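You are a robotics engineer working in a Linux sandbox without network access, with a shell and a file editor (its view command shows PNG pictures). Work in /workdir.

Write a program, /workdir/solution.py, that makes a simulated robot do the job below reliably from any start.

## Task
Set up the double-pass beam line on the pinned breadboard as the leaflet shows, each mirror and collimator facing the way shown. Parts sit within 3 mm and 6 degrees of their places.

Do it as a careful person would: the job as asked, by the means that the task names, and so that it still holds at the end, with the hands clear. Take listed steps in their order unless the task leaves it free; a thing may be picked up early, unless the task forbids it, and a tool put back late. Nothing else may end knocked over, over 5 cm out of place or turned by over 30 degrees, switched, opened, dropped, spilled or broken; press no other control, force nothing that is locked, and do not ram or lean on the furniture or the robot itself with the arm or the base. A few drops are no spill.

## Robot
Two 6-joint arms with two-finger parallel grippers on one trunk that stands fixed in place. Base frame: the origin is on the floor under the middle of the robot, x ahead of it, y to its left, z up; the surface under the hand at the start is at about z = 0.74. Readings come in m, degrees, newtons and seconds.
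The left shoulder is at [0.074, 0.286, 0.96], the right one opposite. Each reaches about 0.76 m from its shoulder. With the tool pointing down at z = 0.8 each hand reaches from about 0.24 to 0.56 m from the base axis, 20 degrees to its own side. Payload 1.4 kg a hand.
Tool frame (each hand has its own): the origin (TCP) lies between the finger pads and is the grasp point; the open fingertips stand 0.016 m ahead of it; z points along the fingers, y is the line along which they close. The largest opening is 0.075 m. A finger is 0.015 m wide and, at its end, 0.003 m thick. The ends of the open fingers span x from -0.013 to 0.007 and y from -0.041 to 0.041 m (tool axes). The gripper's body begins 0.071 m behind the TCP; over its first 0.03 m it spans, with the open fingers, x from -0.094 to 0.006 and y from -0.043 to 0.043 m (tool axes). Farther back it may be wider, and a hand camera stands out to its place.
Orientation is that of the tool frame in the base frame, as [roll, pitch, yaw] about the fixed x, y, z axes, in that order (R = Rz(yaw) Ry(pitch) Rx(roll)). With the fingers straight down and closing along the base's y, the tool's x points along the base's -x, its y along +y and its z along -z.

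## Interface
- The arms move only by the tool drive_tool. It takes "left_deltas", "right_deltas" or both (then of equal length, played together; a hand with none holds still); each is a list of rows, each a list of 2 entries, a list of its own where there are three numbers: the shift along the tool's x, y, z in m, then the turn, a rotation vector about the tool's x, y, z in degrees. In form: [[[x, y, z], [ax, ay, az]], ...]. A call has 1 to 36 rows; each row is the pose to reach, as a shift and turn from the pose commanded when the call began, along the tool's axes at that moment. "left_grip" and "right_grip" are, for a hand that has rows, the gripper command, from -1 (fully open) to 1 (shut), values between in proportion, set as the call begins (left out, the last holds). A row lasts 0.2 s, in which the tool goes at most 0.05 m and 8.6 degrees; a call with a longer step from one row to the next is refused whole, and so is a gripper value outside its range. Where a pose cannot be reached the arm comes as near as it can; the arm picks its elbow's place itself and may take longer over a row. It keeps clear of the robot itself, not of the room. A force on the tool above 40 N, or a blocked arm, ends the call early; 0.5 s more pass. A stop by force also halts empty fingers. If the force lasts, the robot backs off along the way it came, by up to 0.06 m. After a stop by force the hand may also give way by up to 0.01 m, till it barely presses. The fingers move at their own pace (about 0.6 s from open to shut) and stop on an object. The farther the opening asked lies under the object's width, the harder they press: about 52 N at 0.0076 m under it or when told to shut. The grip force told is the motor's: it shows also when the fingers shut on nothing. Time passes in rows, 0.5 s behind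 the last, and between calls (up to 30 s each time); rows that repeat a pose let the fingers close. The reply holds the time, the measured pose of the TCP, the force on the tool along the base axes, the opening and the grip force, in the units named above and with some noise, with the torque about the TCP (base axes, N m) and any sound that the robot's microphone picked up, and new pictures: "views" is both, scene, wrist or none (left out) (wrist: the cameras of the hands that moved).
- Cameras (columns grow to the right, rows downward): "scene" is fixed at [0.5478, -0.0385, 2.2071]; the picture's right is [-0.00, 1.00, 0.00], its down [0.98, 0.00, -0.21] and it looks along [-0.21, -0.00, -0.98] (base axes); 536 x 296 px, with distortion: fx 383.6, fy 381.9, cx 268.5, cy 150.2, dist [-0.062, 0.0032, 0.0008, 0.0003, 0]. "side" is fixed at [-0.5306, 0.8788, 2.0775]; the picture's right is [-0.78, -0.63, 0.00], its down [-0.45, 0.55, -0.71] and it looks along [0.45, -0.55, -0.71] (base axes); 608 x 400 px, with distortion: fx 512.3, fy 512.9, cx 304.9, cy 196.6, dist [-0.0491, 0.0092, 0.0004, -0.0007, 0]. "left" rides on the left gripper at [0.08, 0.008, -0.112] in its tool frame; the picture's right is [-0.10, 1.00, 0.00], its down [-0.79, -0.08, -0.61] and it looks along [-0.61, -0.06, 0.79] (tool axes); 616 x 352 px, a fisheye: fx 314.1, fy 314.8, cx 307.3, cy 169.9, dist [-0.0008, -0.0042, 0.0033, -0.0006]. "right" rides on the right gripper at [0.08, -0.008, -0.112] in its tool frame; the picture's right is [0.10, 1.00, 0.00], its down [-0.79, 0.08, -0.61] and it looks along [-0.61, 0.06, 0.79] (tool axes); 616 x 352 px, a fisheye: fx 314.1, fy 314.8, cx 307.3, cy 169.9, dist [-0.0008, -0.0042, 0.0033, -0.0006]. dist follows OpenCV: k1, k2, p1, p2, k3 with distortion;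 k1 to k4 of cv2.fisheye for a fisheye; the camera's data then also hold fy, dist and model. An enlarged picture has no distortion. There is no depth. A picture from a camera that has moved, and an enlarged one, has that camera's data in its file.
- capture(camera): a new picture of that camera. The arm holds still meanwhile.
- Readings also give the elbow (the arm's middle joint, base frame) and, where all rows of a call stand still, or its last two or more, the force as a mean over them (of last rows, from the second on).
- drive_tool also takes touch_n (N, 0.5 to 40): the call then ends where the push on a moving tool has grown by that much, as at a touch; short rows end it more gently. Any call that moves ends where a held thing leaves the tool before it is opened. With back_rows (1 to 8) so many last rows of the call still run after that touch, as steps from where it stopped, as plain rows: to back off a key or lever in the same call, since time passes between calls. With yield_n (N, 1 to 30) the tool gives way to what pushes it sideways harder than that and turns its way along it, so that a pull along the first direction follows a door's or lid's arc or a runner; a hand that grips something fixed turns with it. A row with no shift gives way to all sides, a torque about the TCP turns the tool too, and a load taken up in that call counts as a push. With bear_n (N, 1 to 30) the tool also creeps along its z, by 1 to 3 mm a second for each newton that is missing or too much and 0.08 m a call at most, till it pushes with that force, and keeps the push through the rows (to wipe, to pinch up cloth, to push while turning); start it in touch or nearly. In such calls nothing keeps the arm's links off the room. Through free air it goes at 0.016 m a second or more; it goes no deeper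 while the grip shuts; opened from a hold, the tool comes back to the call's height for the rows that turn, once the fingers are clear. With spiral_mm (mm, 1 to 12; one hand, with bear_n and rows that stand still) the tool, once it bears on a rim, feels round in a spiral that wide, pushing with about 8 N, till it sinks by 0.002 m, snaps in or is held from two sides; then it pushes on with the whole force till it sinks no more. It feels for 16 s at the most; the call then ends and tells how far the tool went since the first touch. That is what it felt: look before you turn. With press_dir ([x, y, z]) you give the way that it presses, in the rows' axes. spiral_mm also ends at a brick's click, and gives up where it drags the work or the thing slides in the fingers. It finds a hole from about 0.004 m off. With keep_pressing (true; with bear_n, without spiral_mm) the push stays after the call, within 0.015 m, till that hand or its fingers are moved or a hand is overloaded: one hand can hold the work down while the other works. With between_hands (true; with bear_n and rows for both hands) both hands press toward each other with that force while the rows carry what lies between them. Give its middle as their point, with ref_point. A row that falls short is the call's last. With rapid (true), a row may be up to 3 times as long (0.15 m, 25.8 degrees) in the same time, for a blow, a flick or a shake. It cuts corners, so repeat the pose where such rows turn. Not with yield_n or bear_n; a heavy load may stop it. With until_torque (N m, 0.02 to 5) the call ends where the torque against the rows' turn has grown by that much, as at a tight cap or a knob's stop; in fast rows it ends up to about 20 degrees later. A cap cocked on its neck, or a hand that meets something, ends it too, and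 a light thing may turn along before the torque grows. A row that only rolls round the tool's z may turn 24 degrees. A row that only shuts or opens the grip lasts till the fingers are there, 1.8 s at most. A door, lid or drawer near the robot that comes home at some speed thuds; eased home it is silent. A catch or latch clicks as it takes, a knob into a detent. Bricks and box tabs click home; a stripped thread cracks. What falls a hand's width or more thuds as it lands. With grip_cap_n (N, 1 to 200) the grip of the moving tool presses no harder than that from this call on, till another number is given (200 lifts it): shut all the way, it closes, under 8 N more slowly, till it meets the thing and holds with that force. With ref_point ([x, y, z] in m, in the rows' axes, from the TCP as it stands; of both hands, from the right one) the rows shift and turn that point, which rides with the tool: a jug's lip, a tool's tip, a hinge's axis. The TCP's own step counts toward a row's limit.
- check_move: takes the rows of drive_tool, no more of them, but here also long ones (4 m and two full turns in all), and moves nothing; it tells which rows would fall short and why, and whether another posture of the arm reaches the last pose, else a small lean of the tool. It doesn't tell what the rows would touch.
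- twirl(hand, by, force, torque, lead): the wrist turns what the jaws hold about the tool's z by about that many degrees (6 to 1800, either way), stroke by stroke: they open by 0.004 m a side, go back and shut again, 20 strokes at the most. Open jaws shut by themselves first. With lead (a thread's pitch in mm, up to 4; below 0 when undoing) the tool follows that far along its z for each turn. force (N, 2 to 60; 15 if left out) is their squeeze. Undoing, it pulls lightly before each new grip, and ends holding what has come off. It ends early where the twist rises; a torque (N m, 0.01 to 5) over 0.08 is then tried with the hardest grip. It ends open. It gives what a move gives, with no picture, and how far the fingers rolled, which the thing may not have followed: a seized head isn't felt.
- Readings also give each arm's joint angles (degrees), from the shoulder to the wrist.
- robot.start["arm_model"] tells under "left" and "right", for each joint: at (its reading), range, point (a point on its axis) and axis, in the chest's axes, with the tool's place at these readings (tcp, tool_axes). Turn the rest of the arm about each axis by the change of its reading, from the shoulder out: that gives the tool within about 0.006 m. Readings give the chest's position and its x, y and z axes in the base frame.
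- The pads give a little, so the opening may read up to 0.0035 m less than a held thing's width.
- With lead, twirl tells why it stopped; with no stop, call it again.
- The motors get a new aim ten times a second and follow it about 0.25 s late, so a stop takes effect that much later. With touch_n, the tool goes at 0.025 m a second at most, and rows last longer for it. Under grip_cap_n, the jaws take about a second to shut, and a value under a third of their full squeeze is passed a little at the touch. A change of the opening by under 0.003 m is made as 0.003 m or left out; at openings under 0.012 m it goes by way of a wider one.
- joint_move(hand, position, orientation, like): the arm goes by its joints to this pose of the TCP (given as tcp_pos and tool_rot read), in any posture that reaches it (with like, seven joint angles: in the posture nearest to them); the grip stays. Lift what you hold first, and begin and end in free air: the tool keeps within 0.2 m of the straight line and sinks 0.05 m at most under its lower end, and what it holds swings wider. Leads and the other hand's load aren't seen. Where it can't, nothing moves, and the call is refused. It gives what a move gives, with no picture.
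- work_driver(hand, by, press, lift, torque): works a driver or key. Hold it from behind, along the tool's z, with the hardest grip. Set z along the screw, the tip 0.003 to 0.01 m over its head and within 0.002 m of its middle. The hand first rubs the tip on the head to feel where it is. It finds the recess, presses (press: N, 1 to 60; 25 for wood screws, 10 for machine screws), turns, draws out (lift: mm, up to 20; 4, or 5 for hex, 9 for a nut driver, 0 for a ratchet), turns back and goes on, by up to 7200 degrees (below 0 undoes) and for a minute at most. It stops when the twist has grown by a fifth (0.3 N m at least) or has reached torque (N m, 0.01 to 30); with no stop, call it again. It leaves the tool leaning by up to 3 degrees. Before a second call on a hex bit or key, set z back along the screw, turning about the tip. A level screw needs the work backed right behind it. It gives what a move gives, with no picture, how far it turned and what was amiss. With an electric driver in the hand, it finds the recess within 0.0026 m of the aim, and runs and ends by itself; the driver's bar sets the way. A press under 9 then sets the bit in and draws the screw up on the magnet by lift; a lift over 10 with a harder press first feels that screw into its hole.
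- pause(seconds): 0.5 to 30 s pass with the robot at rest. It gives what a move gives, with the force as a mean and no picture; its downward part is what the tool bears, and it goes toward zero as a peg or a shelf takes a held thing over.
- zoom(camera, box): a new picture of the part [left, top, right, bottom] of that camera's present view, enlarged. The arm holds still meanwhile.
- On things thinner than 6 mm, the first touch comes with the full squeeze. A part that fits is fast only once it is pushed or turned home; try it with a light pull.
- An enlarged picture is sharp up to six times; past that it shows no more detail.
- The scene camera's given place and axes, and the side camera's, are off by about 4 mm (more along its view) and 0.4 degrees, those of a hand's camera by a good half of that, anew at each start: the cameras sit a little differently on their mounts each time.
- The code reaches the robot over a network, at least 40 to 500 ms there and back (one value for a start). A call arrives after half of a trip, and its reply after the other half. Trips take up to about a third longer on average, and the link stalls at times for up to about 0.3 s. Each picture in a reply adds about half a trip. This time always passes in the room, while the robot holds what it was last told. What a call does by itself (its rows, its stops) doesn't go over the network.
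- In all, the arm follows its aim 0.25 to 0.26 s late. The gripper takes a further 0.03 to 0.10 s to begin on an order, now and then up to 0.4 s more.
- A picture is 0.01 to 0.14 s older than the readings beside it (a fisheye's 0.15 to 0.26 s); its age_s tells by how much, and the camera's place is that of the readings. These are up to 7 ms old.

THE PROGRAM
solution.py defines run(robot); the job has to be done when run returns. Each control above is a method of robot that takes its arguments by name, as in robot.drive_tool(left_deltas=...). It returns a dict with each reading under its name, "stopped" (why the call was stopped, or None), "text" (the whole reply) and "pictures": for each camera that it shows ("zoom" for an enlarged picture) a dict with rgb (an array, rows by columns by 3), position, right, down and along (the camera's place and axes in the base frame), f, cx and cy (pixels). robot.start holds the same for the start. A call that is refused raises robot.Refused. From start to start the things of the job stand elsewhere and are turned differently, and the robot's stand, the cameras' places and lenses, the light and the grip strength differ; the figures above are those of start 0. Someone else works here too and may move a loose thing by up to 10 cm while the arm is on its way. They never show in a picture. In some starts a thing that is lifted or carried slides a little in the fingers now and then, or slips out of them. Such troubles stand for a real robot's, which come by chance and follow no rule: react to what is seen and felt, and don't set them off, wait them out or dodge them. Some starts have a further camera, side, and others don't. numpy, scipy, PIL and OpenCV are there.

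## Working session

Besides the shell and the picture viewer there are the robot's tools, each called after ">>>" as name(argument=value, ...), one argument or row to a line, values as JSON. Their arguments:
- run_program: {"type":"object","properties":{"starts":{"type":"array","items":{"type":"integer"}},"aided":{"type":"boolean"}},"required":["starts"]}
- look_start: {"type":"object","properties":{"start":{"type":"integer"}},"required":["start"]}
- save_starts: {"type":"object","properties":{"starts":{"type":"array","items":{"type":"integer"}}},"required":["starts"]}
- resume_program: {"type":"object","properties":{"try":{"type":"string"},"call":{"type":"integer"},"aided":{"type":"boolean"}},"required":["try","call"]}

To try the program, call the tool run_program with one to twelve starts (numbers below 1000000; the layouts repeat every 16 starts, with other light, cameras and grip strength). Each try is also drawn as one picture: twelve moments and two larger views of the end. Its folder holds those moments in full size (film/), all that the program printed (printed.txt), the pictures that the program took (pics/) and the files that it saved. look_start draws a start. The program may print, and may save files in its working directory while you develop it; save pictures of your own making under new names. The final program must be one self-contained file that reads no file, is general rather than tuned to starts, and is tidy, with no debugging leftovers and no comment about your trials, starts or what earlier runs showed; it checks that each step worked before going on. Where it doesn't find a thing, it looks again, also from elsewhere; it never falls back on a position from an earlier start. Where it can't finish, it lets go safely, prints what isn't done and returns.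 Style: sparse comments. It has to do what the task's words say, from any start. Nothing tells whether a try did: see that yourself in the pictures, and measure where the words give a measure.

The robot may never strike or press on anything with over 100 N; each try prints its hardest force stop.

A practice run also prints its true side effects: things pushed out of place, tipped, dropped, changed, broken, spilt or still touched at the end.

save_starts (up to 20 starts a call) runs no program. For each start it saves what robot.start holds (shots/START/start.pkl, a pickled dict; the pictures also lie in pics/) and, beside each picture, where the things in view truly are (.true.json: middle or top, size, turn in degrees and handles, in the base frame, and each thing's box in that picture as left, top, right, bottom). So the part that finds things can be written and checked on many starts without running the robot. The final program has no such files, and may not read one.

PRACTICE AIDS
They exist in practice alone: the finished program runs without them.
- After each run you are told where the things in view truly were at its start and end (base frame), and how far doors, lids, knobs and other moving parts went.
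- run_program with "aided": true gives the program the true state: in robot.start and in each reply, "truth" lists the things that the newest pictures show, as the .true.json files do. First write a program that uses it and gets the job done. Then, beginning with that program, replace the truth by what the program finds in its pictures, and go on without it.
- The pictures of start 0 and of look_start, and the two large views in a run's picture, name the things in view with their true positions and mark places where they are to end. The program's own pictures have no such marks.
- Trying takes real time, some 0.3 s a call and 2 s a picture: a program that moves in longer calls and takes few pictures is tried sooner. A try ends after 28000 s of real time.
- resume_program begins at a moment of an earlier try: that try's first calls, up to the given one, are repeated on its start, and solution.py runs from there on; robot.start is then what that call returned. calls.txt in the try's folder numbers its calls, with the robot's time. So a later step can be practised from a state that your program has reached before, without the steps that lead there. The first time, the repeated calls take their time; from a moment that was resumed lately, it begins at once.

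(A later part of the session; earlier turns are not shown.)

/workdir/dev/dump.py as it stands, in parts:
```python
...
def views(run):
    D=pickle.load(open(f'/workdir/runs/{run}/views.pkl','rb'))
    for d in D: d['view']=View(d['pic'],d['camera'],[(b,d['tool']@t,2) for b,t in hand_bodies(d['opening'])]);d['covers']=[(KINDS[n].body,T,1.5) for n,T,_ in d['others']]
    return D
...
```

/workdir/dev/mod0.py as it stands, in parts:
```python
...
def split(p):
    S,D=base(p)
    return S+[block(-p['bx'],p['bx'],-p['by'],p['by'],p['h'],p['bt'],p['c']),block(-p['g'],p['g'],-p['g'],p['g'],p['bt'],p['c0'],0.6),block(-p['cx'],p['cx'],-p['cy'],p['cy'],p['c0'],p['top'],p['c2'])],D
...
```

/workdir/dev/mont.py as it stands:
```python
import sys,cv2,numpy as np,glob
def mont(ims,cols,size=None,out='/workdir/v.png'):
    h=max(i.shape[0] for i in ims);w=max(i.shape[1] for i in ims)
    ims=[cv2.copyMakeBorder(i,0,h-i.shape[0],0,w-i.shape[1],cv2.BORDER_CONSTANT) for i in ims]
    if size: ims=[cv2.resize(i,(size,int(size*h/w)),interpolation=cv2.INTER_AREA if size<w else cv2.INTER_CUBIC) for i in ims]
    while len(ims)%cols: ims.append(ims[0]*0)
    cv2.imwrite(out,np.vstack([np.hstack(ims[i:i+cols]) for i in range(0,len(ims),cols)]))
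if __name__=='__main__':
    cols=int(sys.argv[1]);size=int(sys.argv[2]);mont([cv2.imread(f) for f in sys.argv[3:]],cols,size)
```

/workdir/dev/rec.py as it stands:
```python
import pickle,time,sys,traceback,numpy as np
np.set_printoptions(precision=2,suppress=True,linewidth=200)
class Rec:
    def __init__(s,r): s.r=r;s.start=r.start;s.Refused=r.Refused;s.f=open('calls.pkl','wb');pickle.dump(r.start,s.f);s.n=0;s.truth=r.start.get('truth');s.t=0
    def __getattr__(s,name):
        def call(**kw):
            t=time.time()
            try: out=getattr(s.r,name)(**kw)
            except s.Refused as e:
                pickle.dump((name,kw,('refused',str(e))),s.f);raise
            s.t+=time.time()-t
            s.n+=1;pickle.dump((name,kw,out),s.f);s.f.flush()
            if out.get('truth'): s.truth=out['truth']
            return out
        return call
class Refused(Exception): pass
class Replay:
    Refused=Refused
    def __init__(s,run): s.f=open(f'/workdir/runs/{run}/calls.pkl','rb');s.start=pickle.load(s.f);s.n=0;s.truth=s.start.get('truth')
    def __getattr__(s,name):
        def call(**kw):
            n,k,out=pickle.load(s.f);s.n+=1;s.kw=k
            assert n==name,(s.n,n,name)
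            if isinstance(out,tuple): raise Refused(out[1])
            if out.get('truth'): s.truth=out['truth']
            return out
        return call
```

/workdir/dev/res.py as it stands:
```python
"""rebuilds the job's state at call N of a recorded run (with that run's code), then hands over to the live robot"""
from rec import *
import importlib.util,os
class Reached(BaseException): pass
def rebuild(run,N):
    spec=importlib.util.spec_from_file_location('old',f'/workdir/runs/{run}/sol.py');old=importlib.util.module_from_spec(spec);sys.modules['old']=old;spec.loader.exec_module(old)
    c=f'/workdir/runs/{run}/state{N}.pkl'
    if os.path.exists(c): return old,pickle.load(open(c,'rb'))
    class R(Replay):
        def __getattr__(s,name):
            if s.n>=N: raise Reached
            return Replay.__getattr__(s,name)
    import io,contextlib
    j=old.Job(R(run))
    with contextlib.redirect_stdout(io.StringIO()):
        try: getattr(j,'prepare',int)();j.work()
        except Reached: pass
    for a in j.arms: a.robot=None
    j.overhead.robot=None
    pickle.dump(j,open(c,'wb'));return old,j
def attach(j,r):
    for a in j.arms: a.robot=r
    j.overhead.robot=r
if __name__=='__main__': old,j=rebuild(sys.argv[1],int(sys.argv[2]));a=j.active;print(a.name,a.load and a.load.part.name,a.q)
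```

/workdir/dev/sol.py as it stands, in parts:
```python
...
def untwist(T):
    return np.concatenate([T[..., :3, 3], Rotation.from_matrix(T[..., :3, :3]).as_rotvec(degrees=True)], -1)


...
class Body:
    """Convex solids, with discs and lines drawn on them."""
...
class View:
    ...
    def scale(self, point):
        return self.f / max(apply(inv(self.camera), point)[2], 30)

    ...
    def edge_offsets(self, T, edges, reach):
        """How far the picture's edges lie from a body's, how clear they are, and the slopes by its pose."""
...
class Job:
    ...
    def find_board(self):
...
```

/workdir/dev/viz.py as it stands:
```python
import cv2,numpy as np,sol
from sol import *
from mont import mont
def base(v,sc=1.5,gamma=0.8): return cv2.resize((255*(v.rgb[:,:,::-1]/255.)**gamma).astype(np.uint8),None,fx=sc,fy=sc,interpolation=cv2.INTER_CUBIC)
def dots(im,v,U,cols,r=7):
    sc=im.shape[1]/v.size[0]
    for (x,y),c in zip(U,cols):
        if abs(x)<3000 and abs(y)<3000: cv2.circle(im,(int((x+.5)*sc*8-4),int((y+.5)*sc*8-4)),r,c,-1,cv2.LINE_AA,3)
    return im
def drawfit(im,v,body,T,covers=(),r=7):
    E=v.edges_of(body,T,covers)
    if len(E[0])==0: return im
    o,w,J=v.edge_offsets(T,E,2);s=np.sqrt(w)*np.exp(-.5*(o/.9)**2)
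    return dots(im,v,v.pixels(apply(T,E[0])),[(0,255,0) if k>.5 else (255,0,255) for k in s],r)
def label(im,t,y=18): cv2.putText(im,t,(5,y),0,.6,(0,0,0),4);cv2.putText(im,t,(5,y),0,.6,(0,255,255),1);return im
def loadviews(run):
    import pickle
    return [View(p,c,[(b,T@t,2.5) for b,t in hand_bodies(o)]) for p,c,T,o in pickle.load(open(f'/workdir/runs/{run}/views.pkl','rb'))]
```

>>> run_program(
  starts=[50,53,54,56,57,48],
)

```text
start 50: the program ran to its end; ended at 2052 s after 898 calls; force stops 0; side effects: none; picture: runs/024_start50/film.png
truly, at the start (base frame, m): input collimator middle [0.701, 0.263, 0.763], turned -1.0 degrees; isolator middle [0.389, -0.033, 0.762], turned -32.0 degrees; splitter block middle [0.335, 0.172, 0.762], turned -156.0 degrees; modulator middle [0.396, -0.355, 0.766], turned 106.0 degrees; iris mount middle [0.356, 0.036, 0.767], turned -77.0 degrees; end mirror middle [0.436, 0.296, 0.763], turned 135.0 degrees; folding mirror middle [0.32, -0.216, 0.763], turned -137.0 degrees; shutter block middle [0.36, -0.136, 0.763], turned -42.0 degrees; output collimator middle [0.419, -0.243, 0.763], turned -153.0 degrees; slotted holder middle [0.446, 0.065, 0.757], turned -56.0 degrees; slotted holder middle [0.419, 0.217, 0.757], turned 58.0 degrees; slotted holder middle [0.399, 0.143, 0.757], turned 11.0 degrees; slotted holder middle [0.534, 0.336, 0.757], turned -2.0 degrees; half-wave plate middle [0.589, -0.324, 0.77], turned -90.0 degrees; framed lens middle [0.589, -0.276, 0.77], turned -90.0 degrees; quarter-wave plate middle [0.517, -0.276, 0.77], turned -90.0 degrees
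truly, at the end (base frame, m): input collimator middle [0.601, 0.162, 0.775], turned -90.0 degrees; isolator middle [0.601, 0.116, 0.774], turned -90.0 degrees; splitter block middle [0.601, 0.032, 0.774], turned -90.0 degrees; modulator middle [0.601, -0.01, 0.778], turned 90.0 degrees; iris mount middle [0.601, -0.136, 0.779], turned -90.0 degrees; end mirror middle [0.601, -0.18, 0.775], turned -90.0 degrees; folding mirror middle [0.515, 0.036, 0.775], turned -90.0 degrees; shutter block middle [0.515, -0.094, 0.775], turned -90.0 degrees; output collimator middle [0.515, -0.182, 0.775], turned 90.0 degrees; slotted holder middle [0.601, -0.094, 0.769], turned -90.0 degrees; slotted holder middle [0.515, -0.031, 0.769], turned 90.0 degrees; slotted holder middle [0.601, 0.074, 0.769], turned 90.0 degrees; slotted holder middle [0.601, -0.052, 0.769], turned -90.0 degrees; half-wave plate middle [0.601, 0.074, 0.784], turned -90.0 degrees; framed lens middle [0.601, -0.052, 0.784], turned -90.0 degrees; quarter-wave plate middle [0.601, -0.094, 0.784], turned -90.0 degrees
the isolator is not where it was seen

start 53: the program ran to its end; ended at 1926 s after 927 calls; force stops 0; side effects: none; picture: runs/024_start53/film.png
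truly, at the start (base frame, m): input collimator middle [0.643, 0.183, 0.763], turned 134.0 degrees; isolator middle [0.377, -0.109, 0.762], turned 100.0 degrees; splitter block middle [0.327, 0.025, 0.762], turned -112.0 degrees; modulator middle [0.327, -0.26, 0.766], turned 127.0 degrees; iris mount middle [0.585, 0.245, 0.767], turned 93.0 degrees; end mirror middle [0.471, 0.204, 0.763], turned 105.0 degrees; folding mirror middle [0.434, -0.333, 0.763], turned -36.0 degrees; shutter block middle [0.396, 0.21, 0.763], turned -27.0 degrees; output collimator middle [0.406, -0.172, 0.763], turned 120.0 degrees; slotted holder middle [0.558, 0.183, 0.757], turned 89.0 degrees; slotted holder middle [0.751, 0.181, 0.757], turned 60.0 degrees; slotted holder middle [0.39, 0.298, 0.757], turned 88.0 degrees; slotted holder middle [0.412, -0.021, 0.757], turned -137.0 degrees; half-wave plate middle [0.589, -0.374, 0.77], turned -90.0 degrees; framed lens middle [0.589, -0.326, 0.77], turned -90.0 degrees; quarter-wave plate middle [0.517, -0.326, 0.77], turned -90.0 degrees
truly, at the end (base frame, m): input collimator middle [0.601, 0.112, 0.775], turned -90.0 degrees; isolator middle [0.601, 0.066, 0.774], turned 90.0 degrees; splitter block middle [0.601, -0.018, 0.774], turned 91.0 degrees; modulator middle [0.601, -0.06, 0.778], turned 91.0 degrees; iris mount middle [0.601, -0.186, 0.779], turned -90.0 degrees; end mirror middle [0.601, -0.23, 0.775], turned -90.0 degrees; folding mirror middle [0.515, -0.014, 0.775], turned -90.0 degrees; shutter block middle [0.515, -0.144, 0.775], turned -90.0 degrees; output collimator middle [0.515, -0.232, 0.775], turned 90.0 degrees; slotted holder middle [0.601, 0.024, 0.769], turned 90.0 degrees; slotted holder middle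 [0.601, -0.102, 0.769], turned 90.0 degrees; slotted holder middle [0.515, -0.081, 0.769], turned 90.0 degrees; slotted holder middle [0.601, -0.144, 0.769], turned -90.0 degrees; half-wave plate middle [0.601, 0.024, 0.784], turned -90.0 degrees; framed lens middle [0.601, -0.103, 0.784], turned -90.0 degrees; quarter-wave plate middle [0.601, -0.145, 0.784], turned -90.0 degrees
the left arm was stopped: stopped in row 9 (left hand): the held thing left the tool; the commanded pose is now the measured one
the right arm was stopped: stopped in row 7 (right hand): the held thing left the tool; the commanded pose is now the measured one

start 54: the program ran to its end; ended at 1997 s after 941 calls; force stops 0; side effects: none; picture: runs/024_start54/film.png
truly, at the start (base frame, m): input collimator middle [0.468, -0.06, 0.763], turned -131.0 degrees; isolator middle [0.727, 0.093, 0.762], turned 106.0 degrees; splitter block middle [0.388, -0.1, 0.762], turned -108.0 degrees; modulator middle [0.396, -0.279, 0.766], turned -36.0 degrees; iris mount middle [0.406, 0.078, 0.767], turned 79.0 degrees; end mirror middle [0.496, 0.187, 0.763], turned -175.0 degrees; folding mirror middle [0.482, -0.375, 0.763], turned -132.0 degrees; shutter block middle [0.572, 0.195, 0.763], turned 110.0 degrees; output collimator middle [0.477, -0.148, 0.763], turned -129.0 degrees; slotted holder middle [0.473, 0.05, 0.757], turned -158.0 degrees; slotted holder middle [0.461, 0.274, 0.757], turned -116.0 degrees; slotted holder middle [0.666, 0.173, 0.757], turned -104.0 degrees; slotted holder middle [0.393, -0.186, 0.757], turned 93.0 degrees; half-wave plate middle [0.639, -0.374, 0.77], turned -90.0 degrees; framed lens middle [0.639, -0.326, 0.77], turned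 -90.0 degrees; quarter-wave plate middle [0.567, -0.326, 0.77], turned -90.0 degrees
truly, at the end (base frame, m): input collimator middle [0.651, 0.112, 0.775], turned -91.0 degrees; isolator middle [0.651, 0.066, 0.774], turned 90.0 degrees; splitter block middle [0.651, -0.018, 0.774], turned -90.0 degrees; modulator middle [0.651, -0.06, 0.778], turned -90.0 degrees; iris mount middle [0.651, -0.186, 0.779], turned 90.0 degrees; end mirror middle [0.651, -0.23, 0.775], turned -90.0 degrees; folding mirror middle [0.565, -0.014, 0.775], turned -90.0 degrees; shutter block middle [0.564, 0.192, 0.763], turned 113.0 degrees; output collimator middle [0.565, -0.232, 0.775], turned 90.0 degrees; slotted holder middle [0.651, -0.144, 0.769], turned 90.0 degrees; slotted holder middle [0.651, 0.024, 0.769], turned -90.0 degrees; slotted holder middle [0.651, -0.102, 0.769], turned -90.0 degrees; slotted holder middle [0.393, -0.186, 0.757], turned 93.0 degrees; half-wave plate middle [0.639, -0.374, 0.77], turned -90.0 degrees; framed lens middle [0.651, -0.103, 0.784], turned -89.0 degrees; quarter-wave plate middle [0.651, -0.144, 0.784], turned -89.0 degrees
the input collimator did not go home
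the isolator has shifted too much in the fingers
not done: the holder at x -43, y -21 mm on the breadboard
not done: the shutter at x -43, y -84 mm on the breadboard
not done: the red frame at x 43, y 84 mm on the breadboard
not done: the green frame at x -43, y -21 mm on the breadboard

start 56: the program ran to its end; ended at 1954 s after 750 calls; force stops 0; side effects: none; picture: runs/024_start56/film.png
truly, at the start (base frame, m): input collimator middle [0.518, 0.397, 0.763], turned 83.0 degrees; isolator middle [0.439, 0.04, 0.762], turned -175.0 degrees; splitter block middle [0.326, 0.149, 0.762], turned -39.0 degrees; modulator middle [0.431, 0.19, 0.766], turned 63.0 degrees; iris mount middle [0.36, -0.086, 0.767], turned 162.0 degrees; end mirror middle [0.376, 0.33, 0.763], turned 90.0 degrees; folding mirror middle [0.657, -0.193, 0.763], turned -145.0 degrees; shutter block middle [0.357, 0.059, 0.763], turned 71.0 degrees; output collimator middle [0.678, -0.096, 0.763], turned -23.0 degrees; slotted holder middle [0.618, 0.311, 0.757], turned -84.0 degrees; slotted holder middle [0.504, 0.318, 0.757], turned -168.0 degrees; slotted holder middle [0.648, 0.38, 0.757], turned 46.0 degrees; slotted holder middle [0.444, 0.269, 0.757], turned 89.0 degrees; half-wave plate middle [0.589, -0.274, 0.77], turned -90.0 degrees; framed lens middle [0.589, -0.226, 0.77], turned -90.0 degrees; quarter-wave plate middle [0.517, -0.226, 0.77], turned -90.0 degrees
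truly, at the end (base frame, m): input collimator middle [0.601, 0.212, 0.775], turned -90.0 degrees; isolator middle [0.601, 0.166, 0.774], turned -90.0 degrees; splitter block middle [0.601, 0.082, 0.774], turned -90.0 degrees; modulator middle [0.601, 0.04, 0.778], turned 90.0 degrees; iris mount middle [0.601, -0.086, 0.779], turned 90.0 degrees; end mirror middle [0.601, -0.13, 0.775], turned -90.0 degrees; folding mirror middle [0.515, 0.086, 0.775], turned -90.0 degrees; shutter block middle [0.515, -0.044, 0.775], turned 90.0 degrees; output collimator middle [0.515, -0.132, 0.775], turned 90.0 degrees; slotted holder middle [0.618, 0.311, 0.757], turned -84.0 degrees; slotted holder middle [0.601, 0.124, 0.769], turned -90.0 degrees; slotted holder middle [0.601, -0.044, 0.769], turned -90.0 degrees; slotted holder middle [0.601, -0.002, 0.769], turned 90.0 degrees; half-wave plate middle [0.601, 0.124, 0.784], turned -90.0 degrees; framed lens middle [0.589, -0.226, 0.77], turned -90.0 degrees; quarter-wave plate middle [0.601, -0.044, 0.784], turned -90.0 degrees
the holder is not where it was seen
not done: the holder at x -43, y -21 mm on the breadboard
not done: the blue frame at x 43, y -42 mm on the breadboard
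not done: the green frame at x -43, y -21 mm on the breadboard

start 57: the program ran to its end; ended at 1761 s after 711 calls; force stops 0; side effects: none; picture: runs/024_start57/film.png
truly, at the start (base frame, m): input collimator middle [0.765, 0.21, 0.763], turned 162.0 degrees; isolator middle [0.377, 0.077, 0.762], turned 84.0 degrees; splitter block middle [0.341, 0.196, 0.762], turned 39.0 degrees; modulator middle [0.681, -0.37, 0.766], turned 16.0 degrees; iris mount middle [0.38, -0.14, 0.767], turned -64.0 degrees; end mirror middle [0.499, 0.183, 0.763], turned 169.0 degrees; folding mirror middle [0.407, -0.373, 0.763], turned -156.0 degrees; shutter block middle [0.424, -0.08, 0.763], turned 69.0 degrees; output collimator middle [0.373, -0.296, 0.763], turned 62.0 degrees; slotted holder middle [0.456, 0.278, 0.757], turned 37.0 degrees; slotted holder middle [0.362, 0.282, 0.757], turned -123.0 degrees; slotted holder middle [0.586, 0.286, 0.757], turned -23.0 degrees; slotted holder middle [0.383, -0.225, 0.757], turned 140.0 degrees; half-wave plate middle [0.589, -0.374, 0.77], turned -90.0 degrees; framed lens middle [0.589, -0.326, 0.77], turned -90.0 degrees; quarter-wave plate middle [0.517, -0.326, 0.77], turned -90.0 degrees
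truly, at the end (base frame, m): input collimator middle [0.601, 0.112, 0.775], turned -91.0 degrees; isolator middle [0.601, 0.066, 0.774], turned 90.0 degrees; splitter block middle [0.601, -0.018, 0.774], turned 90.0 degrees; modulator middle [0.601, -0.06, 0.778], turned 90.0 degrees; iris mount middle [0.601, -0.186, 0.779], turned -90.0 degrees; end mirror middle [0.601, -0.23, 0.775], turned -90.0 degrees; folding mirror middle [0.515, -0.014, 0.775], turned -90.0 degrees; shutter block middle [0.515, -0.144, 0.775], turned 90.0 degrees; output collimator middle [0.515, -0.232, 0.775], turned 90.0 degrees; slotted holder middle [0.601, -0.102, 0.769], turned -90.0 degrees; slotted holder middle [0.515, -0.081, 0.769], turned -90.0 degrees; slotted holder middle [0.601, 0.024, 0.769], turned -90.0 degrees; slotted holder middle [0.601, -0.144, 0.769], turned 90.0 degrees; half-wave plate middle [0.601, 0.024, 0.784], turned -90.0 degrees; framed lens middle [0.601, -0.103, 0.784], turned -90.0 degrees; quarter-wave plate middle [0.601, -0.144, 0.784], turned -90.0 degrees

start 48: the program ran to its end; ended at 4 s after 5 calls; force stops 0; side effects: none; picture: runs/024_start48/film.png
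truly, at the start (base frame, m): input collimator middle [0.378, 0.308, 0.763], turned 151.0 degrees; isolator middle [0.306, 0.056, 0.762], turned -73.0 degrees; splitter block middle [0.293, 0.169, 0.762], turned 0.0 degrees; modulator middle [0.245, -0.396, 0.766], turned -67.0 degrees; iris mount middle [0.57, 0.077, 0.767], turned -5.0 degrees; end mirror middle [0.472, 0.277, 0.763], turned -162.0 degrees; folding mirror middle [0.329, -0.214, 0.763], turned 61.0 degrees; shutter block middle [0.235, -0.036, 0.763], turned -138.0 degrees; output collimator middle [0.319, -0.357, 0.763], turned 174.0 degrees; slotted holder middle [0.385, 0.176, 0.757], turned -15.0 degrees; slotted holder middle [0.467, 0.196, 0.757], turned -153.0 degrees; slotted holder middle [0.246, 0.275, 0.757], turned -73.0 degrees; slotted holder middle [0.277, -0.095, 0.757], turned 80.0 degrees; half-wave plate middle [0.489, -0.374, 0.77], turned -90.0 degrees; framed lens middle [0.489, -0.326, 0.77], turned -90.0 degrees; quarter-wave plate middle [0.417, -0.326, 0.77], turned -90.0 degrees
truly, at the end (base frame, m): input collimator middle [0.378, 0.308, 0.763], turned 151.0 degrees; isolator middle [0.306, 0.056, 0.762], turned -73.0 degrees; splitter block middle [0.293, 0.169, 0.762], turned 0.0 degrees; modulator middle [0.245, -0.396, 0.766], turned -67.0 degrees; iris mount middle [0.57, 0.077, 0.767], turned -5.0 degrees; end mirror middle [0.472, 0.277, 0.763], turned -162.0 degrees; folding mirror middle [0.329, -0.214, 0.763], turned 61.0 degrees; shutter block middle [0.235, -0.036, 0.763], turned -138.0 degrees; output collimator middle [0.319, -0.357, 0.763], turned 174.0 degrees; slotted holder middle [0.385, 0.176, 0.757], turned -15.0 degrees; slotted holder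 middle [0.467, 0.196, 0.757], turned -153.0 degrees; slotted holder middle [0.246, 0.275, 0.757], turned -73.0 degrees; slotted holder middle [0.277, -0.095, 0.757], turned 80.0 degrees; half-wave plate middle [0.489, -0.374, 0.77], turned -90.0 degrees; framed lens middle [0.489, -0.326, 0.77], turned -90.0 degrees; quarter-wave plate middle [0.417, -0.326, 0.77], turned -90.0 degrees
the breadboard was not found
not done: the input collimator at x 43, y 168 mm on the breadboard
not done: the isolator at x 43, y 126 mm on the breadboard
not done: the holder at x 43, y 84 mm on the breadboard
not done: the splitter at x 43, y 42 mm on the breadboard
not done: the modulator at x 43, y 0 mm on the breadboard
not done: the holder at x 43, y -42 mm on the breadboard
not done: the holder at x 43, y -84 mm on the breadboard
not done: the iris at x 43, y -126 mm on the breadboard
not done: the end mirror at x 43, y -168 mm on the breadboard
not done: the folding mirror at x -43, y 42 mm on the breadboard
not done: the holder at x -43, y -21 mm on the breadboard
not done: the shutter at x -43, y -84 mm on the breadboard
not done: the output collimator at x -43, y -168 mm on the breadboard
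not done: the red frame at x 43, y 84 mm on the breadboard
not done: the blue frame at x 43, y -42 mm on the breadboard
not done: the yellow frame at x 43, y -84 mm on the breadboard
not done: the green frame at x -43, y -21 mm on the breadboard
```

```bash
cd /workdir; sort -k3 -n /tmp/mem.txt | grep Mem | tail -1; grep load /tmp/mem.txt | sed -n '10p;40p;70p'; for s in 54 56; do echo "--- $s"; grep -E "CARRY|!!|survey|INSPECT|leaflet|end;" runs/024_start$s/log.txt | cut -c1-420; done
```

```text
Mem:            3984         807        2812          13         600        3176
 13:49:22 up  6:26,  0 users,  load average: 1.03, 0.79, 0.55
 14:04:22 up  6:41,  0 users,  load average: 0.24, 0.23, 0.35
 14:19:22 up  6:56,  0 users,  load average: 0.11, 0.22, 0.26
--- 54
[66 138s] leaflet [186.  63. -12.   0.   0.  -1.]
[143 204s] survey missing [] [('isolat', 118, 153, 106, 0.72), ('end mi', -109, 247, -175, 0.63), ('output', -134, -91, -129, 0.61), ('input ', -142, -3, -132, 0.63), ('modula', -212, -219, 145, 0.68), ('iris', -201, 138, 79, 0.89), ('holder', 57, 233, 76, 0.63), ('holder', -135, 110, 22, 0.69), ('splitt', -220, -40, 72, 0.78), ('holder', -215, -126, 93, 0.61), ('green ', -41, -313, -90, 0.76), ('yellow', -41, -265, 
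== CARRY isolator>None l c4.8 tilt55/55 w28 room14/29 skew-15
== CARRY iris>7 r c1.0 tilt35/35 w7 room56/42
== CARRY input co>0 l c1.2 tilt35/35 w14 room102/26
[300 622s] !! perform: the input collimator did not go home
== CARRY isolator>1 l c1.4 tilt40/40 w28 room51/21
[324 675s] !! perform: the isolator has shifted too much in the fingers
== CARRY holder>6 r c1.4 tilt35/35 w14 room14/35
== CARRY modulato>4 r c1.7 tilt45/45 w24 room47/35
== CARRY holder>2 l c1.8 tilt45/45 w14 room49/22
== CARRY splitter>3 r c3.3 tilt50/50 w24 room37/21
== CARRY input co>0 l c3.5 tilt50/50 w14 room77/75
== CARRY isolator>1 l c3.9 tilt40/40 w28 room67/21
== CARRY holder>None l c3.0 tilt35/35 w14 room33/81
== CARRY holder>5 r c1.3 tilt35/35 w14 room32/20
== CARRY end mirr>None l c5.8 tilt10/10 w28 room64/55
== CARRY end mirr>8 r c4.5 tilt30/30 w10 room33/7
== CARRY output c>12 r c0.9 tilt1/0 w30 room40/19
== CARRY folding >9 r c2.2 tilt30/30 w10 room80/40
== CARRY red fram>13 r c4.3 tilt55/55 w6 room96/23
== CARRY yellow f>15 r c0.9 tilt35/35 w6 room105/27
== CARRY blue fra>14 r c1.2 tilt40/40 w6 room84/33
== CARRY None
[786 1779s] INSPECTED undone ['holder', 'shutter', 'red frame', 'green frame']
[827 1802s] survey missing [] [('green ', -41, -313, -90, 0.76), ('holder', -215, -126, 93, 0.61), ('shutte', -214, -117, -87, 0.58), ('red fr', 205, -302, 93, 0.81)]
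== CARRY None
[835 1828s] INSPECTED undone ['holder', 'shutter', 'red frame', 'green frame']
[874 1850s] survey missing [] [('green ', -41, -313, -90, 0.76), ('holder', -215, -126, 93, 0.61), ('shutte', -214, -117, -87, 0.58), ('red fr', 205, -302, 93, 0.81)]
== CARRY None
[892 1897s] INSPECTED undone ['holder', 'shutter', 'red frame', 'green frame']
[932 1918s] survey missing [] [('green ', -41, -313, -90, 0.76), ('holder', -215, -126, 93, 0.61), ('shutte', -214, -117, -87, 0.58), ('red fr', 205, -302, 93, 0.81)]
== CARRY None
[940 1945s] INSPECTED undone ['holder', 'shutter', 'red frame', 'green frame']
[941 1948s] end; robot time 1818
--- 56
[61 141s] leaflet [204. -15. -12.   0.   0.   5.]
[127 206s] survey missing [] [('end mi', -181, 286, 90, 0.71), ('shutte', -200, 19, 71, 0.74), ('foldin', 95, -235, -145, 0.71), ('isolat', -119, 0, 5, 0.64), ('iris', -197, -126, 161, 0.73), ('modula', -126, 149, 63, 0.75), ('output', 123, -138, -24, 0.66), ('holder', -113, 228, 89, 0.66), ('splitt', -231, 109, 143, 0.62), ('blue f', 30, -265, -90, 0.65), ('input ', -39, 360, 83, 0.66), ('holder', -53, 277, 12, 0.66
== CARRY output c>None r c3.1 tilt55/55 w30 room22/39
== CARRY isolator>1 l c0.4 tilt20/20 w28 room83/37
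== CARRY holder>2 l c0.5 tilt20/20 w14 room52/30
== CARRY iris>7 r c0.6 tilt25/25 w7 room67/25
== CARRY modulato>4 l c0.8 tilt30/30 w24 room58/28
== CARRY holder>5 l c1.1 tilt35/35 w14 room45/28
== CARRY splitter>3 l c1.3 tilt25/25 w24 room40/22
== CARRY input co>None l c1.1 tilt10/10 w14 room75/34
== CARRY input co>0 l c0.5 tilt15/15 w14 room46/31
== CARRY holder>None l c2.9 tilt30/30 w34 room22/50
== CARRY holder>6 r c1.0 tilt35/35 w14 room66/49
== CARRY holder>6 r c1.1 tilt35/35 w14 room64/49
[393 829s] !! perform: the holder is not where it was seen
[403 843s] survey missing [] [('end mi', -181, 286, 90, 0.71), ('shutte', -200, 19, 71, 0.74), ('foldin', 95, -235, -145, 0.71), ('blue f', 30, -265, -90, 0.65), ('green ', -41, -313, -89, 0.67), ('red fr', 30, -313, -89, 0.69), ('yellow', -41, -265, -89, 0.67), ('holder', 28, -254, 90, 0.58), ('output', -140, -190, 68, 0.66), ('holder', -165, 184, 1, 0.76)]
== CARRY holder>6 r c1.3 tilt35/35 w14 room17/49
== CARRY end mirr>None l c3.7 tilt10/10 w28 room52/72
== CARRY end mirr>8 r c2.4 tilt25/25 w10 room30/22
== CARRY shutter>11 r c0.4 tilt15/15 w14 room62/39
== CARRY output c>12 r c0.5 tilt10/10 w14 room85/62
== CARRY folding >9 r c2.2 tilt30/30 w10 room26/36
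== CARRY blue fra>None r c8.0 tilt10/10 w6 room9/84
== CARRY yellow f>15 r c0.9 tilt30/30 w6 room91/22
== CARRY red fram>None r c2.7 tilt35/35 w6 room102/19
== CARRY red fram>13 l c1.0 tilt35/35 w6 room21/83
== CARRY None
[675 1550s] INSPECTED undone ['holder', 'blue frame', 'green frame']
[683 1562s] survey missing [] [('green ', -41, -313, -89, 0.67), ('holder', 28, -254, 90, 0.58), ('blue f', 46, -267, -77, 0.7)]
== CARRY None
[700 1623s] INSPECTED undone ['holder', 'blue frame', 'green frame']
[708 1635s] survey missing [] [('green ', -41, -313, -89, 0.67), ('holder', 28, -254, 90, 0.58), ('blue f', 46, -267, -77, 0.7)]
== CARRY None
[725 1690s] INSPECTED undone ['holder', 'blue frame', 'green frame']
[733 1701s] survey missing [] [('green ', -41, -313, -89, 0.67), ('holder', 28, -254, 90, 0.58), ('blue f', 46, -267, -77, 0.7)]
== CARRY None
[749 1751s] INSPECTED undone ['holder', 'blue frame', 'green frame']
[750 1755s] end; robot time 1644
```

```bash
cd /workdir && ls runs/024_start48/pics; python3 dev/mont.py 2 640 runs/024_start48/pics/*zoom.png
```

```text
000_left.json
000_left.png
000_right.json
000_right.png
000_scene.json
000_scene.png
000_side.json
000_side.png
003_zoom.json
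003_zoom.png
004_zoom.json
004_zoom.png
005_zoom.json
005_zoom.png
```

View /workdir/v.png

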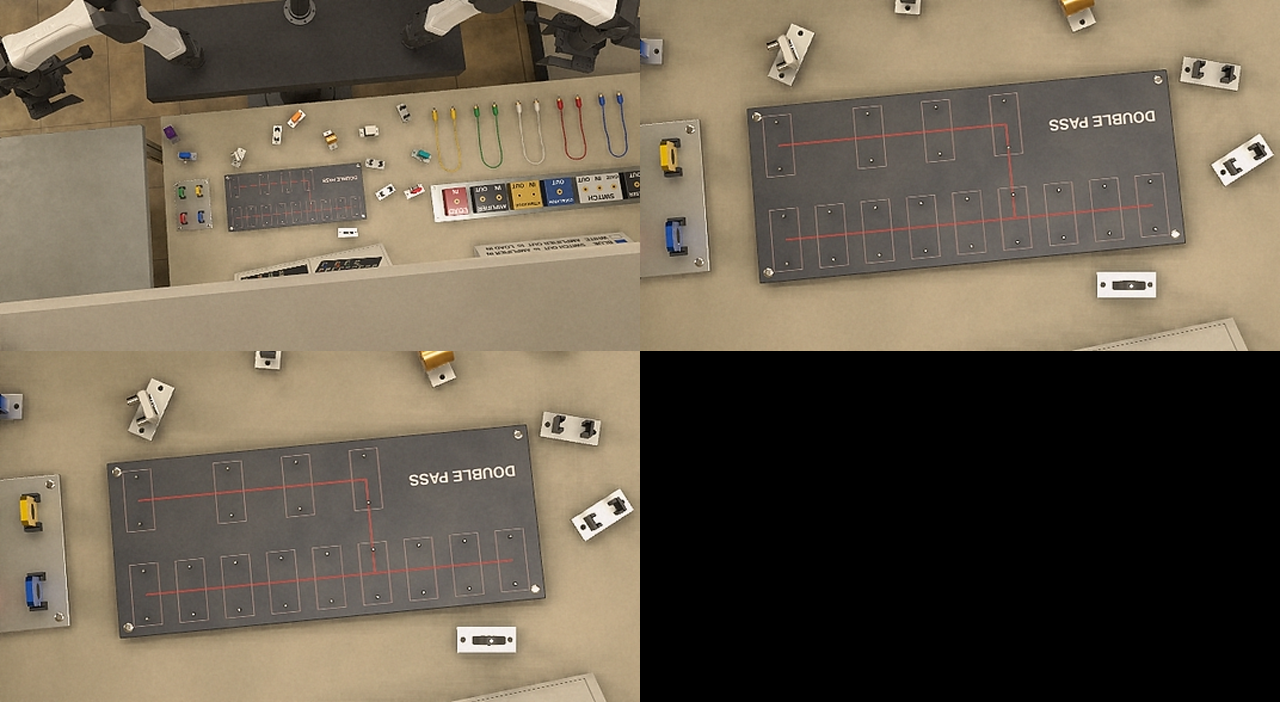

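```bash
cd /workdir/dev && export OMP_NUM_THREADS=1 OPENBLAS_NUM_THREADS=1 && cat > t31.py <<'E'
from drive import *
import sol
F=sol.Fit
class G(F):
    def __init__(s,view,body,*a,**k):
        F.__init__(s,view,body,*a,**k)
        if s.score:
            _,d,kinds=s.edges;L=[s.support[(kinds==Body.LINE)&(abs(d[:,k])>.9)] for k in(0,1)]
            print('  %.2f'%s.score,[round(float(l.mean()),2) for l in L],'red %.2f outline %.2f'%(s.support[kinds==3].mean(),s.support[kinds==0].mean()),untwist(s.T),'grain %.3f scale %.2f'%(view.grain,view.scale((0,0,0))))
sol.Fit=G
for run in sys.argv[1:]:
    print(run);j=Job(Replay(run))
    try: j.find_board()
    except Trouble as e: print(e)
E
python3 t31.py 024_start48 024_start50 024_start54 024_start56
```

```text
024_start48
  0.77 [0.84, 0.43] red 0.95 outline 0.75 [0.83 2.41 1.23 0.15 0.17 0.24] grain 0.003 scale 0.91
  0.77 [0.83, 0.43] red 0.95 outline 0.76 [0.82 2.41 1.38 0.15 0.19 0.24] grain 0.003 scale 0.91
  0.77 [0.83, 0.44] red 0.95 outline 0.76 [0.82 2.41 1.4  0.14 0.2  0.24] grain 0.003 scale 0.91
  0.77 [0.83, 0.43] red 0.95 outline 0.76 [0.82 2.41 1.38 0.14 0.19 0.24] grain 0.003 scale 0.91
  0.77 [0.83, 0.43] red 0.94 outline 0.77 [ 4.05  2.18  1.65  0.15  0.22 -2.75] grain 0.003 scale 0.91
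  0.77 [0.83, 0.43] red 0.94 outline 0.78 [ 4.05  2.18  1.73  0.15  0.23 -2.75] grain 0.003 scale 0.91
  0.77 [0.84, 0.43] red 0.94 outline 0.76 [ 4.05  2.19  1.3   0.16  0.18 -2.76] grain 0.003 scale 0.91
  0.77 [0.83, 0.43] red 0.94 outline 0.78 [ 4.05  2.18  1.73  0.14  0.23 -2.75] grain 0.003 scale 0.91
the breadboard was not found
024_start50
  0.89 [0.84, 0.81] red 0.94 outline 0.93 [-0.99  0.82 13.94  0.45 -0.45  0.5 ] grain 0.003 scale 0.92
  0.89 [0.84, 0.81] red 0.94 outline 0.93 [-0.99  0.82 13.93  0.45 -0.45  0.5 ] grain 0.003 scale 0.92
  0.89 [0.84, 0.81] red 0.94 outline 0.93 [-0.99  0.82 13.93  0.46 -0.45  0.5 ] grain 0.003 scale 0.92
  0.89 [0.84, 0.81] red 0.94 outline 0.93 [-0.99  0.82 13.93  0.46 -0.45  0.5 ] grain 0.003 scale 0.92
024_start54
  0.87 [0.88, 0.86] red 0.95 outline 0.82 [-1.04  2.32  7.03 -0.22 -0.11 -0.34] grain 0.003 scale 0.91
  0.87 [0.88, 0.86] red 0.95 outline 0.82 [-1.04  2.32  7.03 -0.22 -0.11 -0.34] grain 0.003 scale 0.91
  0.87 [0.88, 0.86] red 0.95 outline 0.82 [-1.04  2.32  7.03 -0.22 -0.1  -0.34] grain 0.003 scale 0.91
  0.87 [0.88, 0.86] red 0.95 outline 0.82 [-1.04  2.32  7.03 -0.22 -0.1  -0.34] grain 0.003 scale 0.91
024_start56
  0.86 [0.83, 0.75] red 0.94 outline 0.92 [ 1.28  0.44  6.14 -0.12 -0.    0.13] grain 0.002 scale 0.91
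  0.86 [0.83, 0.75] red 0.94 outline 0.92 [ 1.28  0.44  6.14 -0.12 -0.    0.13] grain 0.002 scale 0.91
  0.86 [0.83, 0.75] red 0.94 outline 0.92 [ 1.3   0.46  6.07 -0.11 -0.    0.14] grain 0.002 scale 0.91
  0.86 [0.83, 0.75] red 0.94 outline 0.92 [ 1.28  0.44  6.13 -0.12 -0.    0.13] grain 0.002 scale 0.91
```

```bash
cd /workdir/dev && export OMP_NUM_THREADS=1 OPENBLAS_NUM_THREADS=1 && cat > t31.py <<'E'
from drive import *
import sol
F=sol.Fit;L=[]
class G(F):
    def __init__(s,view,body,*a,**k): F.__init__(s,view,body,*a,**k);L.append((s,view))
sol.Fit=G
for run in sys.argv[1:]:
    print(run);j=Job(Replay(run))
    try: j.find_board()
    except Trouble as e: print(e)
    s,v=L[-1];P,d,k=s.edges;o,w,J=v.edge_offsets(s.T,s.edges,3);mm=o/J[:,0].clip(-9,9)
    for x in np.unique(P[abs(d[:,1])>.9,0].round(1)):
        m=(abs(P[:,0]-x)<.06)&(abs(d[:,1])>.9);print('  x',x,'z',P[m,2].mean().round(),'n',m.sum(),'w %.2f'%w[m].mean(),'mm %.2f'%np.median(mm[m&(w>0)]))
    print(j.overhead.lens['f'],j.overhead.lens.get('fy'),v.f,v.size,v.middle)
E
python3 t31.py 024_start48 024_start50 2>&1 | grep -v Warn; cat ../runs/024_start48/pics/004_zoom.json | head -c 900
```

```text
024_start48
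the breadboard was not found
  x -79.0 z 0.0 n 111 w 1.00 mm -0.97
  x -70.9 z 0.0 n 24 w 0.45 mm 0.03
  x -43.0 z 0.0 n 59 w 0.99 mm 0.14
  x -15.1 z 0.0 n 24 w 0.32 mm 0.15
  x 15.1 z 0.0 n 54 w 0.22 mm 0.15
  x 43.0 z 0.0 n 95 w 0.93 mm 0.20
  x 70.9 z 0.0 n 54 w 0.35 mm 0.22
  x 79.0 z 0.0 n 111 w 1.00 mm -0.12
383.6 381.9 1328.2 [536 294] [276.8  21.4]
024_start50
  x -79.0 z -6.0 n 222 w 0.99 mm -0.20
  x -70.9 z 0.0 n 24 w 0.63 mm 0.44
  x -43.0 z 0.0 n 59 w 0.97 mm 0.33
  x -15.1 z 0.0 n 24 w 0.75 mm 0.13
  x 15.1 z 0.0 n 54 w 0.72 mm 0.05
  x 43.0 z 0.0 n 95 w 0.98 mm -0.10
  x 70.9 z 0.0 n 54 w 0.82 mm -0.30
  x 79.0 z 0.0 n 111 w 1.00 mm 0.25
383.6 381.9 1344.7 [536 294] [179.5 131.5]
{"position": [0.5205, -0.0607, 2.2116], "right": [0.0896, 0.996, 0.0], "down": [0.9862, -0.0887, -0.1398], "along": [-0.1392, 0.0125, -0.9902], "f": 1328.2, "cx": 276.8, "cy": 18.2, "age_s": 0.103}
```

```bash
cd /workdir && grep "survey" runs/024_start54/log.txt | head -1 | cut -c400-; grep "survey" runs/024_start56/log.txt | head -1 | cut -c400-; grep -A8 "CARRY red fram" runs/024_start54/log.txt | cut -c1-170; echo; grep -A7 "CARRY holder>6" runs/024_start56/log.txt | head -22| cut -c1-170; grep -B12 "CARRY holder>6" runs/024_start56/log.txt | head -13| cut -c1-170; echo; grep -A6 "CARRY blue" runs/024_start56/log.txt | cut -c1-170; echo;  grep -B6 -A3 "!!" runs/024_start50/log.txt | cut -c1-200
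```

```text
'yellow', -41, -265, -90, 0.77), ('red fr', 31, -313, -90, 0.71), ('blue f', 31, -265, -90, 0.75), ('foldin', -129, -317, -131, 0.6), ('holder', -146, 333, 64, 0.64), ('shutte', -214, -117, -87, 0.58)]
', -53, 277, 12, 0.66), ('green ', -41, -313, -89, 0.67), ('red fr', 30, -313, -89, 0.69), ('yellow', -41, -265, -89, 0.67), ('holder', 89, 338, 46, 0.6), ('holder', 28, -254, 90, 0.58)]
== CARRY red fram>13 r c4.3 tilt55/55 w6 room96/23
[708 1562s]  sight red frame 0.81 [ 1.05  0.12 -0.74  0.22 -0.21  0.02] z -6.7
[710 1566s]  reach mm [ 0.32 -0.54  0.08] give -0.008
[711 1567s]  sight red frame 0.00 [ 0.04 -2.27 -0.21 -0.01  0.1   0.03] z -6.9
[712 1575s] 
== CARRY yellow f>15 r c0.9 tilt35/35 w6 room105/27
[715 1584s]  sight yellow frame 0.74 [ 0.62 -0.47 -0.32  0.19  0.16 -0.12] z -6.3
[717 1588s]  reach mm [2.13 0.11 2.37] give -0.007
[718 1589s]  sight yellow frame 0.70 [-0.16 -0.16 -0.24 -0.04  0.26  0.01] z -6.5

== CARRY holder>6 r c1.0 tilt35/35 w14 room66/49
[386 818s]  sight holder 0.28 [ 1.16 -1.25 -0.28  0.   -0.    1.13] z -12.3
[387 821s] 
== CARRY holder>6 r c1.1 tilt35/35 w14 room64/49
[390 824s]  sight holder 0.71 [ 0.43 -0.37  0.38  0.13  0.3  -0.15] z -12.4
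[392 827s]  reach mm [2.87 3.93 6.92] give 0.050
[393 828s]  sight holder 0.06 [-1.2   0.58  0.42  0.07  0.18  0.36] z -12.0
[393 829s] !! perform: the holder is not where it was seen
[403 843s] survey missing [] [('end mi', -181, 286, 90, 0.71), ('shutte', -200, 19, 71, 0.74), ('foldin', 95, -235, -145, 0.71), ('blue f', 30, -265, -90, 0.65), ('green 
[403 843s] 
== CARRY holder>6 r c1.3 tilt35/35 w14 room17/49
[407 851s]  sight holder 0.72 [ 0.4   2.75 -0.07 -0.11  0.05 -0.01] z -12.0
[409 854s]  reach mm [-2.78 -3.12 -9.67] give 0.065
[410 855s]  sight holder 0.71 [-0.82 -0.33  0.28 -0.06 -0.11  0.26] z -11.7
[411 857s]  home_in True 1 nudges [-0.5   0.22  0.36]
[412 859s]  reach mm [-2.64 -2.35 -3.25] give 0.075
[415 863s]  home_in True 3 nudges [-0.21  0.24  0.33]
[416 864s]  grip 0 -> 13.3
== CARRY holder>None l c2.9 tilt30/30 w34 room22/50
[367 776s]  sight holder 0.61 [ 2.35  1.05 -0.34 -0.05 -0.22 -0.28] z -12.2
[369 780s]  reach mm [-0.36  0.35  0.56] give 0.056
[370 781s]  sight holder 0.68 [-0.27 -0.37 -0.76  0.05  0.08  0.1 ] z -13.0
[370 781s]  home_in True 0 nudges [ 0.05 -0.2  -0.37]
[371 783s]  reach mm [-1.3   0.55  1.  ] give 0.065
[373 787s]  home_in True 2 nudges [ 0.2  -0.2  -0.16]
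[374 788s]  grip 0 -> 33.5
[377 796s]  load 0.64 [0.0, 0.7, 0.3, -0.3, -0.1, 0.4]  
[379 803s]  reach mm [ 3.86 -2.83  2.47] give 0.055
[380 804s]  grip 46 -> 46.5
[381 806s] 
== CARRY holder>6 r c1.0 tilt35/35 w14 room66/49

== CARRY blue fra>None r c8.0 tilt10/10 w6 room9/84
[574 1280s]  sight blue frame 0.70 [ 0.59  2.1  -0.22  0.4   0.05  0.  ] z -6.2
[576 1283s]  reach mm [7.28 1.58 5.15] give 0.043
[577 1284s]  sight blue frame 0.47 [-0.71 -0.32  0.3  -0.02 -0.07  0.41] z -5.9
[578 1290s] 
== CARRY yellow f>15 r c0.9 tilt30/30 w6 room91/22
[581 1296s]  sight yellow frame 0.70 [ 1.17  0.32 -0.46  0.    0.17 -0.44] z -6.5

[150 271s]  JUDGE iris 7 7 True
[150 272s] 
== CARRY isolator>1 l c0.7 tilt30/30 w28 room50/39
[156 287s]  sight isolator 0.64 [ 1.34 -0.16  0.1   0.31  0.02  1.17] z -12.0
[158 292s]  reach mm [ 1.5  -0.98  2.78] give 0.021
[159 293s]  sight isolator 0.00 [-0.04 -0.1  -0.05  0.02 -0.02  0.35] z -12.0
[159 294s] !! perform: the isolator is not where it was seen
[204 330s] survey missing [] [('output', -142, -235, -152, 0.7), ('end mi', -120, 304, 135, 0.63), ('holder', -24, 345, -2, 0.62), ('shutte', -197, -126, 138, 0.76), ('holder', -112, 75, 125, 0.63), (
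[204 331s] 
== CARRY isolator>1 l c0.7 tilt30/30 w28 room35/39
```

```bash
cd /workdir/dev && export OMP_NUM_THREADS=1 OPENBLAS_NUM_THREADS=1 && cmp sol.py ../runs/024_start54/sol.py && (for s in 54 50 57; do python3 dump.py 024_start$s; done & for s in 56 53; do python3 dump.py 024_start$s; done; wait) 2>&1 | tail -20; cat presses.py
```

```text
the holder is not where it was seen
190
the input collimator did not go home
the isolator has shifted too much in the fingers
200
the left arm was stopped: stopped in row 9 (left hand): the held thing left the tool; the commanded pose is now the measured one
the right arm was stopped: stopped in row 7 (right hand): the held thing left the tool; the commanded pose is now the measured one
170
the isolator is not where it was seen
242
165
import sys,re
for run in sys.argv[1:]:
    L=open(f'../runs/{run}/log.txt').read().split('\n');offs=[];loads=[];head='';out=[]
    for l in L:
        if 'CARRY' in l: head=l[9:60];offs=[];shown=False
        elif ' load ' in l: loads.append(l.split('load')[1])
        elif ' board ' in l: b='B' if 'None' not in l else '-'
        elif 'off goal' in l: offs.append((b,[float(x) for x in re.search(r'goal \[(.*?)\]',l)[1].split()]))
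        elif 'PRESS' in l and ('fram' not in head or 'frames' in sys.argv[0]):
            if not shown: print(run[-3:],head);shown=True
            f=lambda o:o[0]+' '+' '.join(f'{x:5.1f}' for x in o[1])
            print('  ',l[:5],l.split()[-1][0],f(offs[-2]),'->',f(offs[-1]),'S' if 'SLID' in loads[-1] else '')
```

```bash
cd /workdir/dev && export OMP_NUM_THREADS=1 OPENBLAS_NUM_THREADS=1 && cat > show.py <<'E'
"""show.py run:call ... : whole views with the sighting drawn"""
from dump import *
from mont import mont
ims=[];C={}
for a in sys.argv[1:]:
    run,n=a.split(':');D=C.setdefault(run,None) or views(run);C[run]=D;d=next(d for d in D if d['n']==int(n));v=d['view']
    im=base(v,1,.75);drawfit(im,v,KINDS[d['name']].body,d['T'],d['covers'],9);im=np.ascontiguousarray(im[::-1,::-1]);cv2.putText(im,a[4:]+' '+d['name'],(5,20),0,.7,(0,255,255),2);ims.append(im)
mont(ims,3,460)
E
python3 show.py 024_start54:708 024_start54:711 024_start50:159 024_start56:386 024_start56:393 024_start56:577
```

```text
(no output)
```

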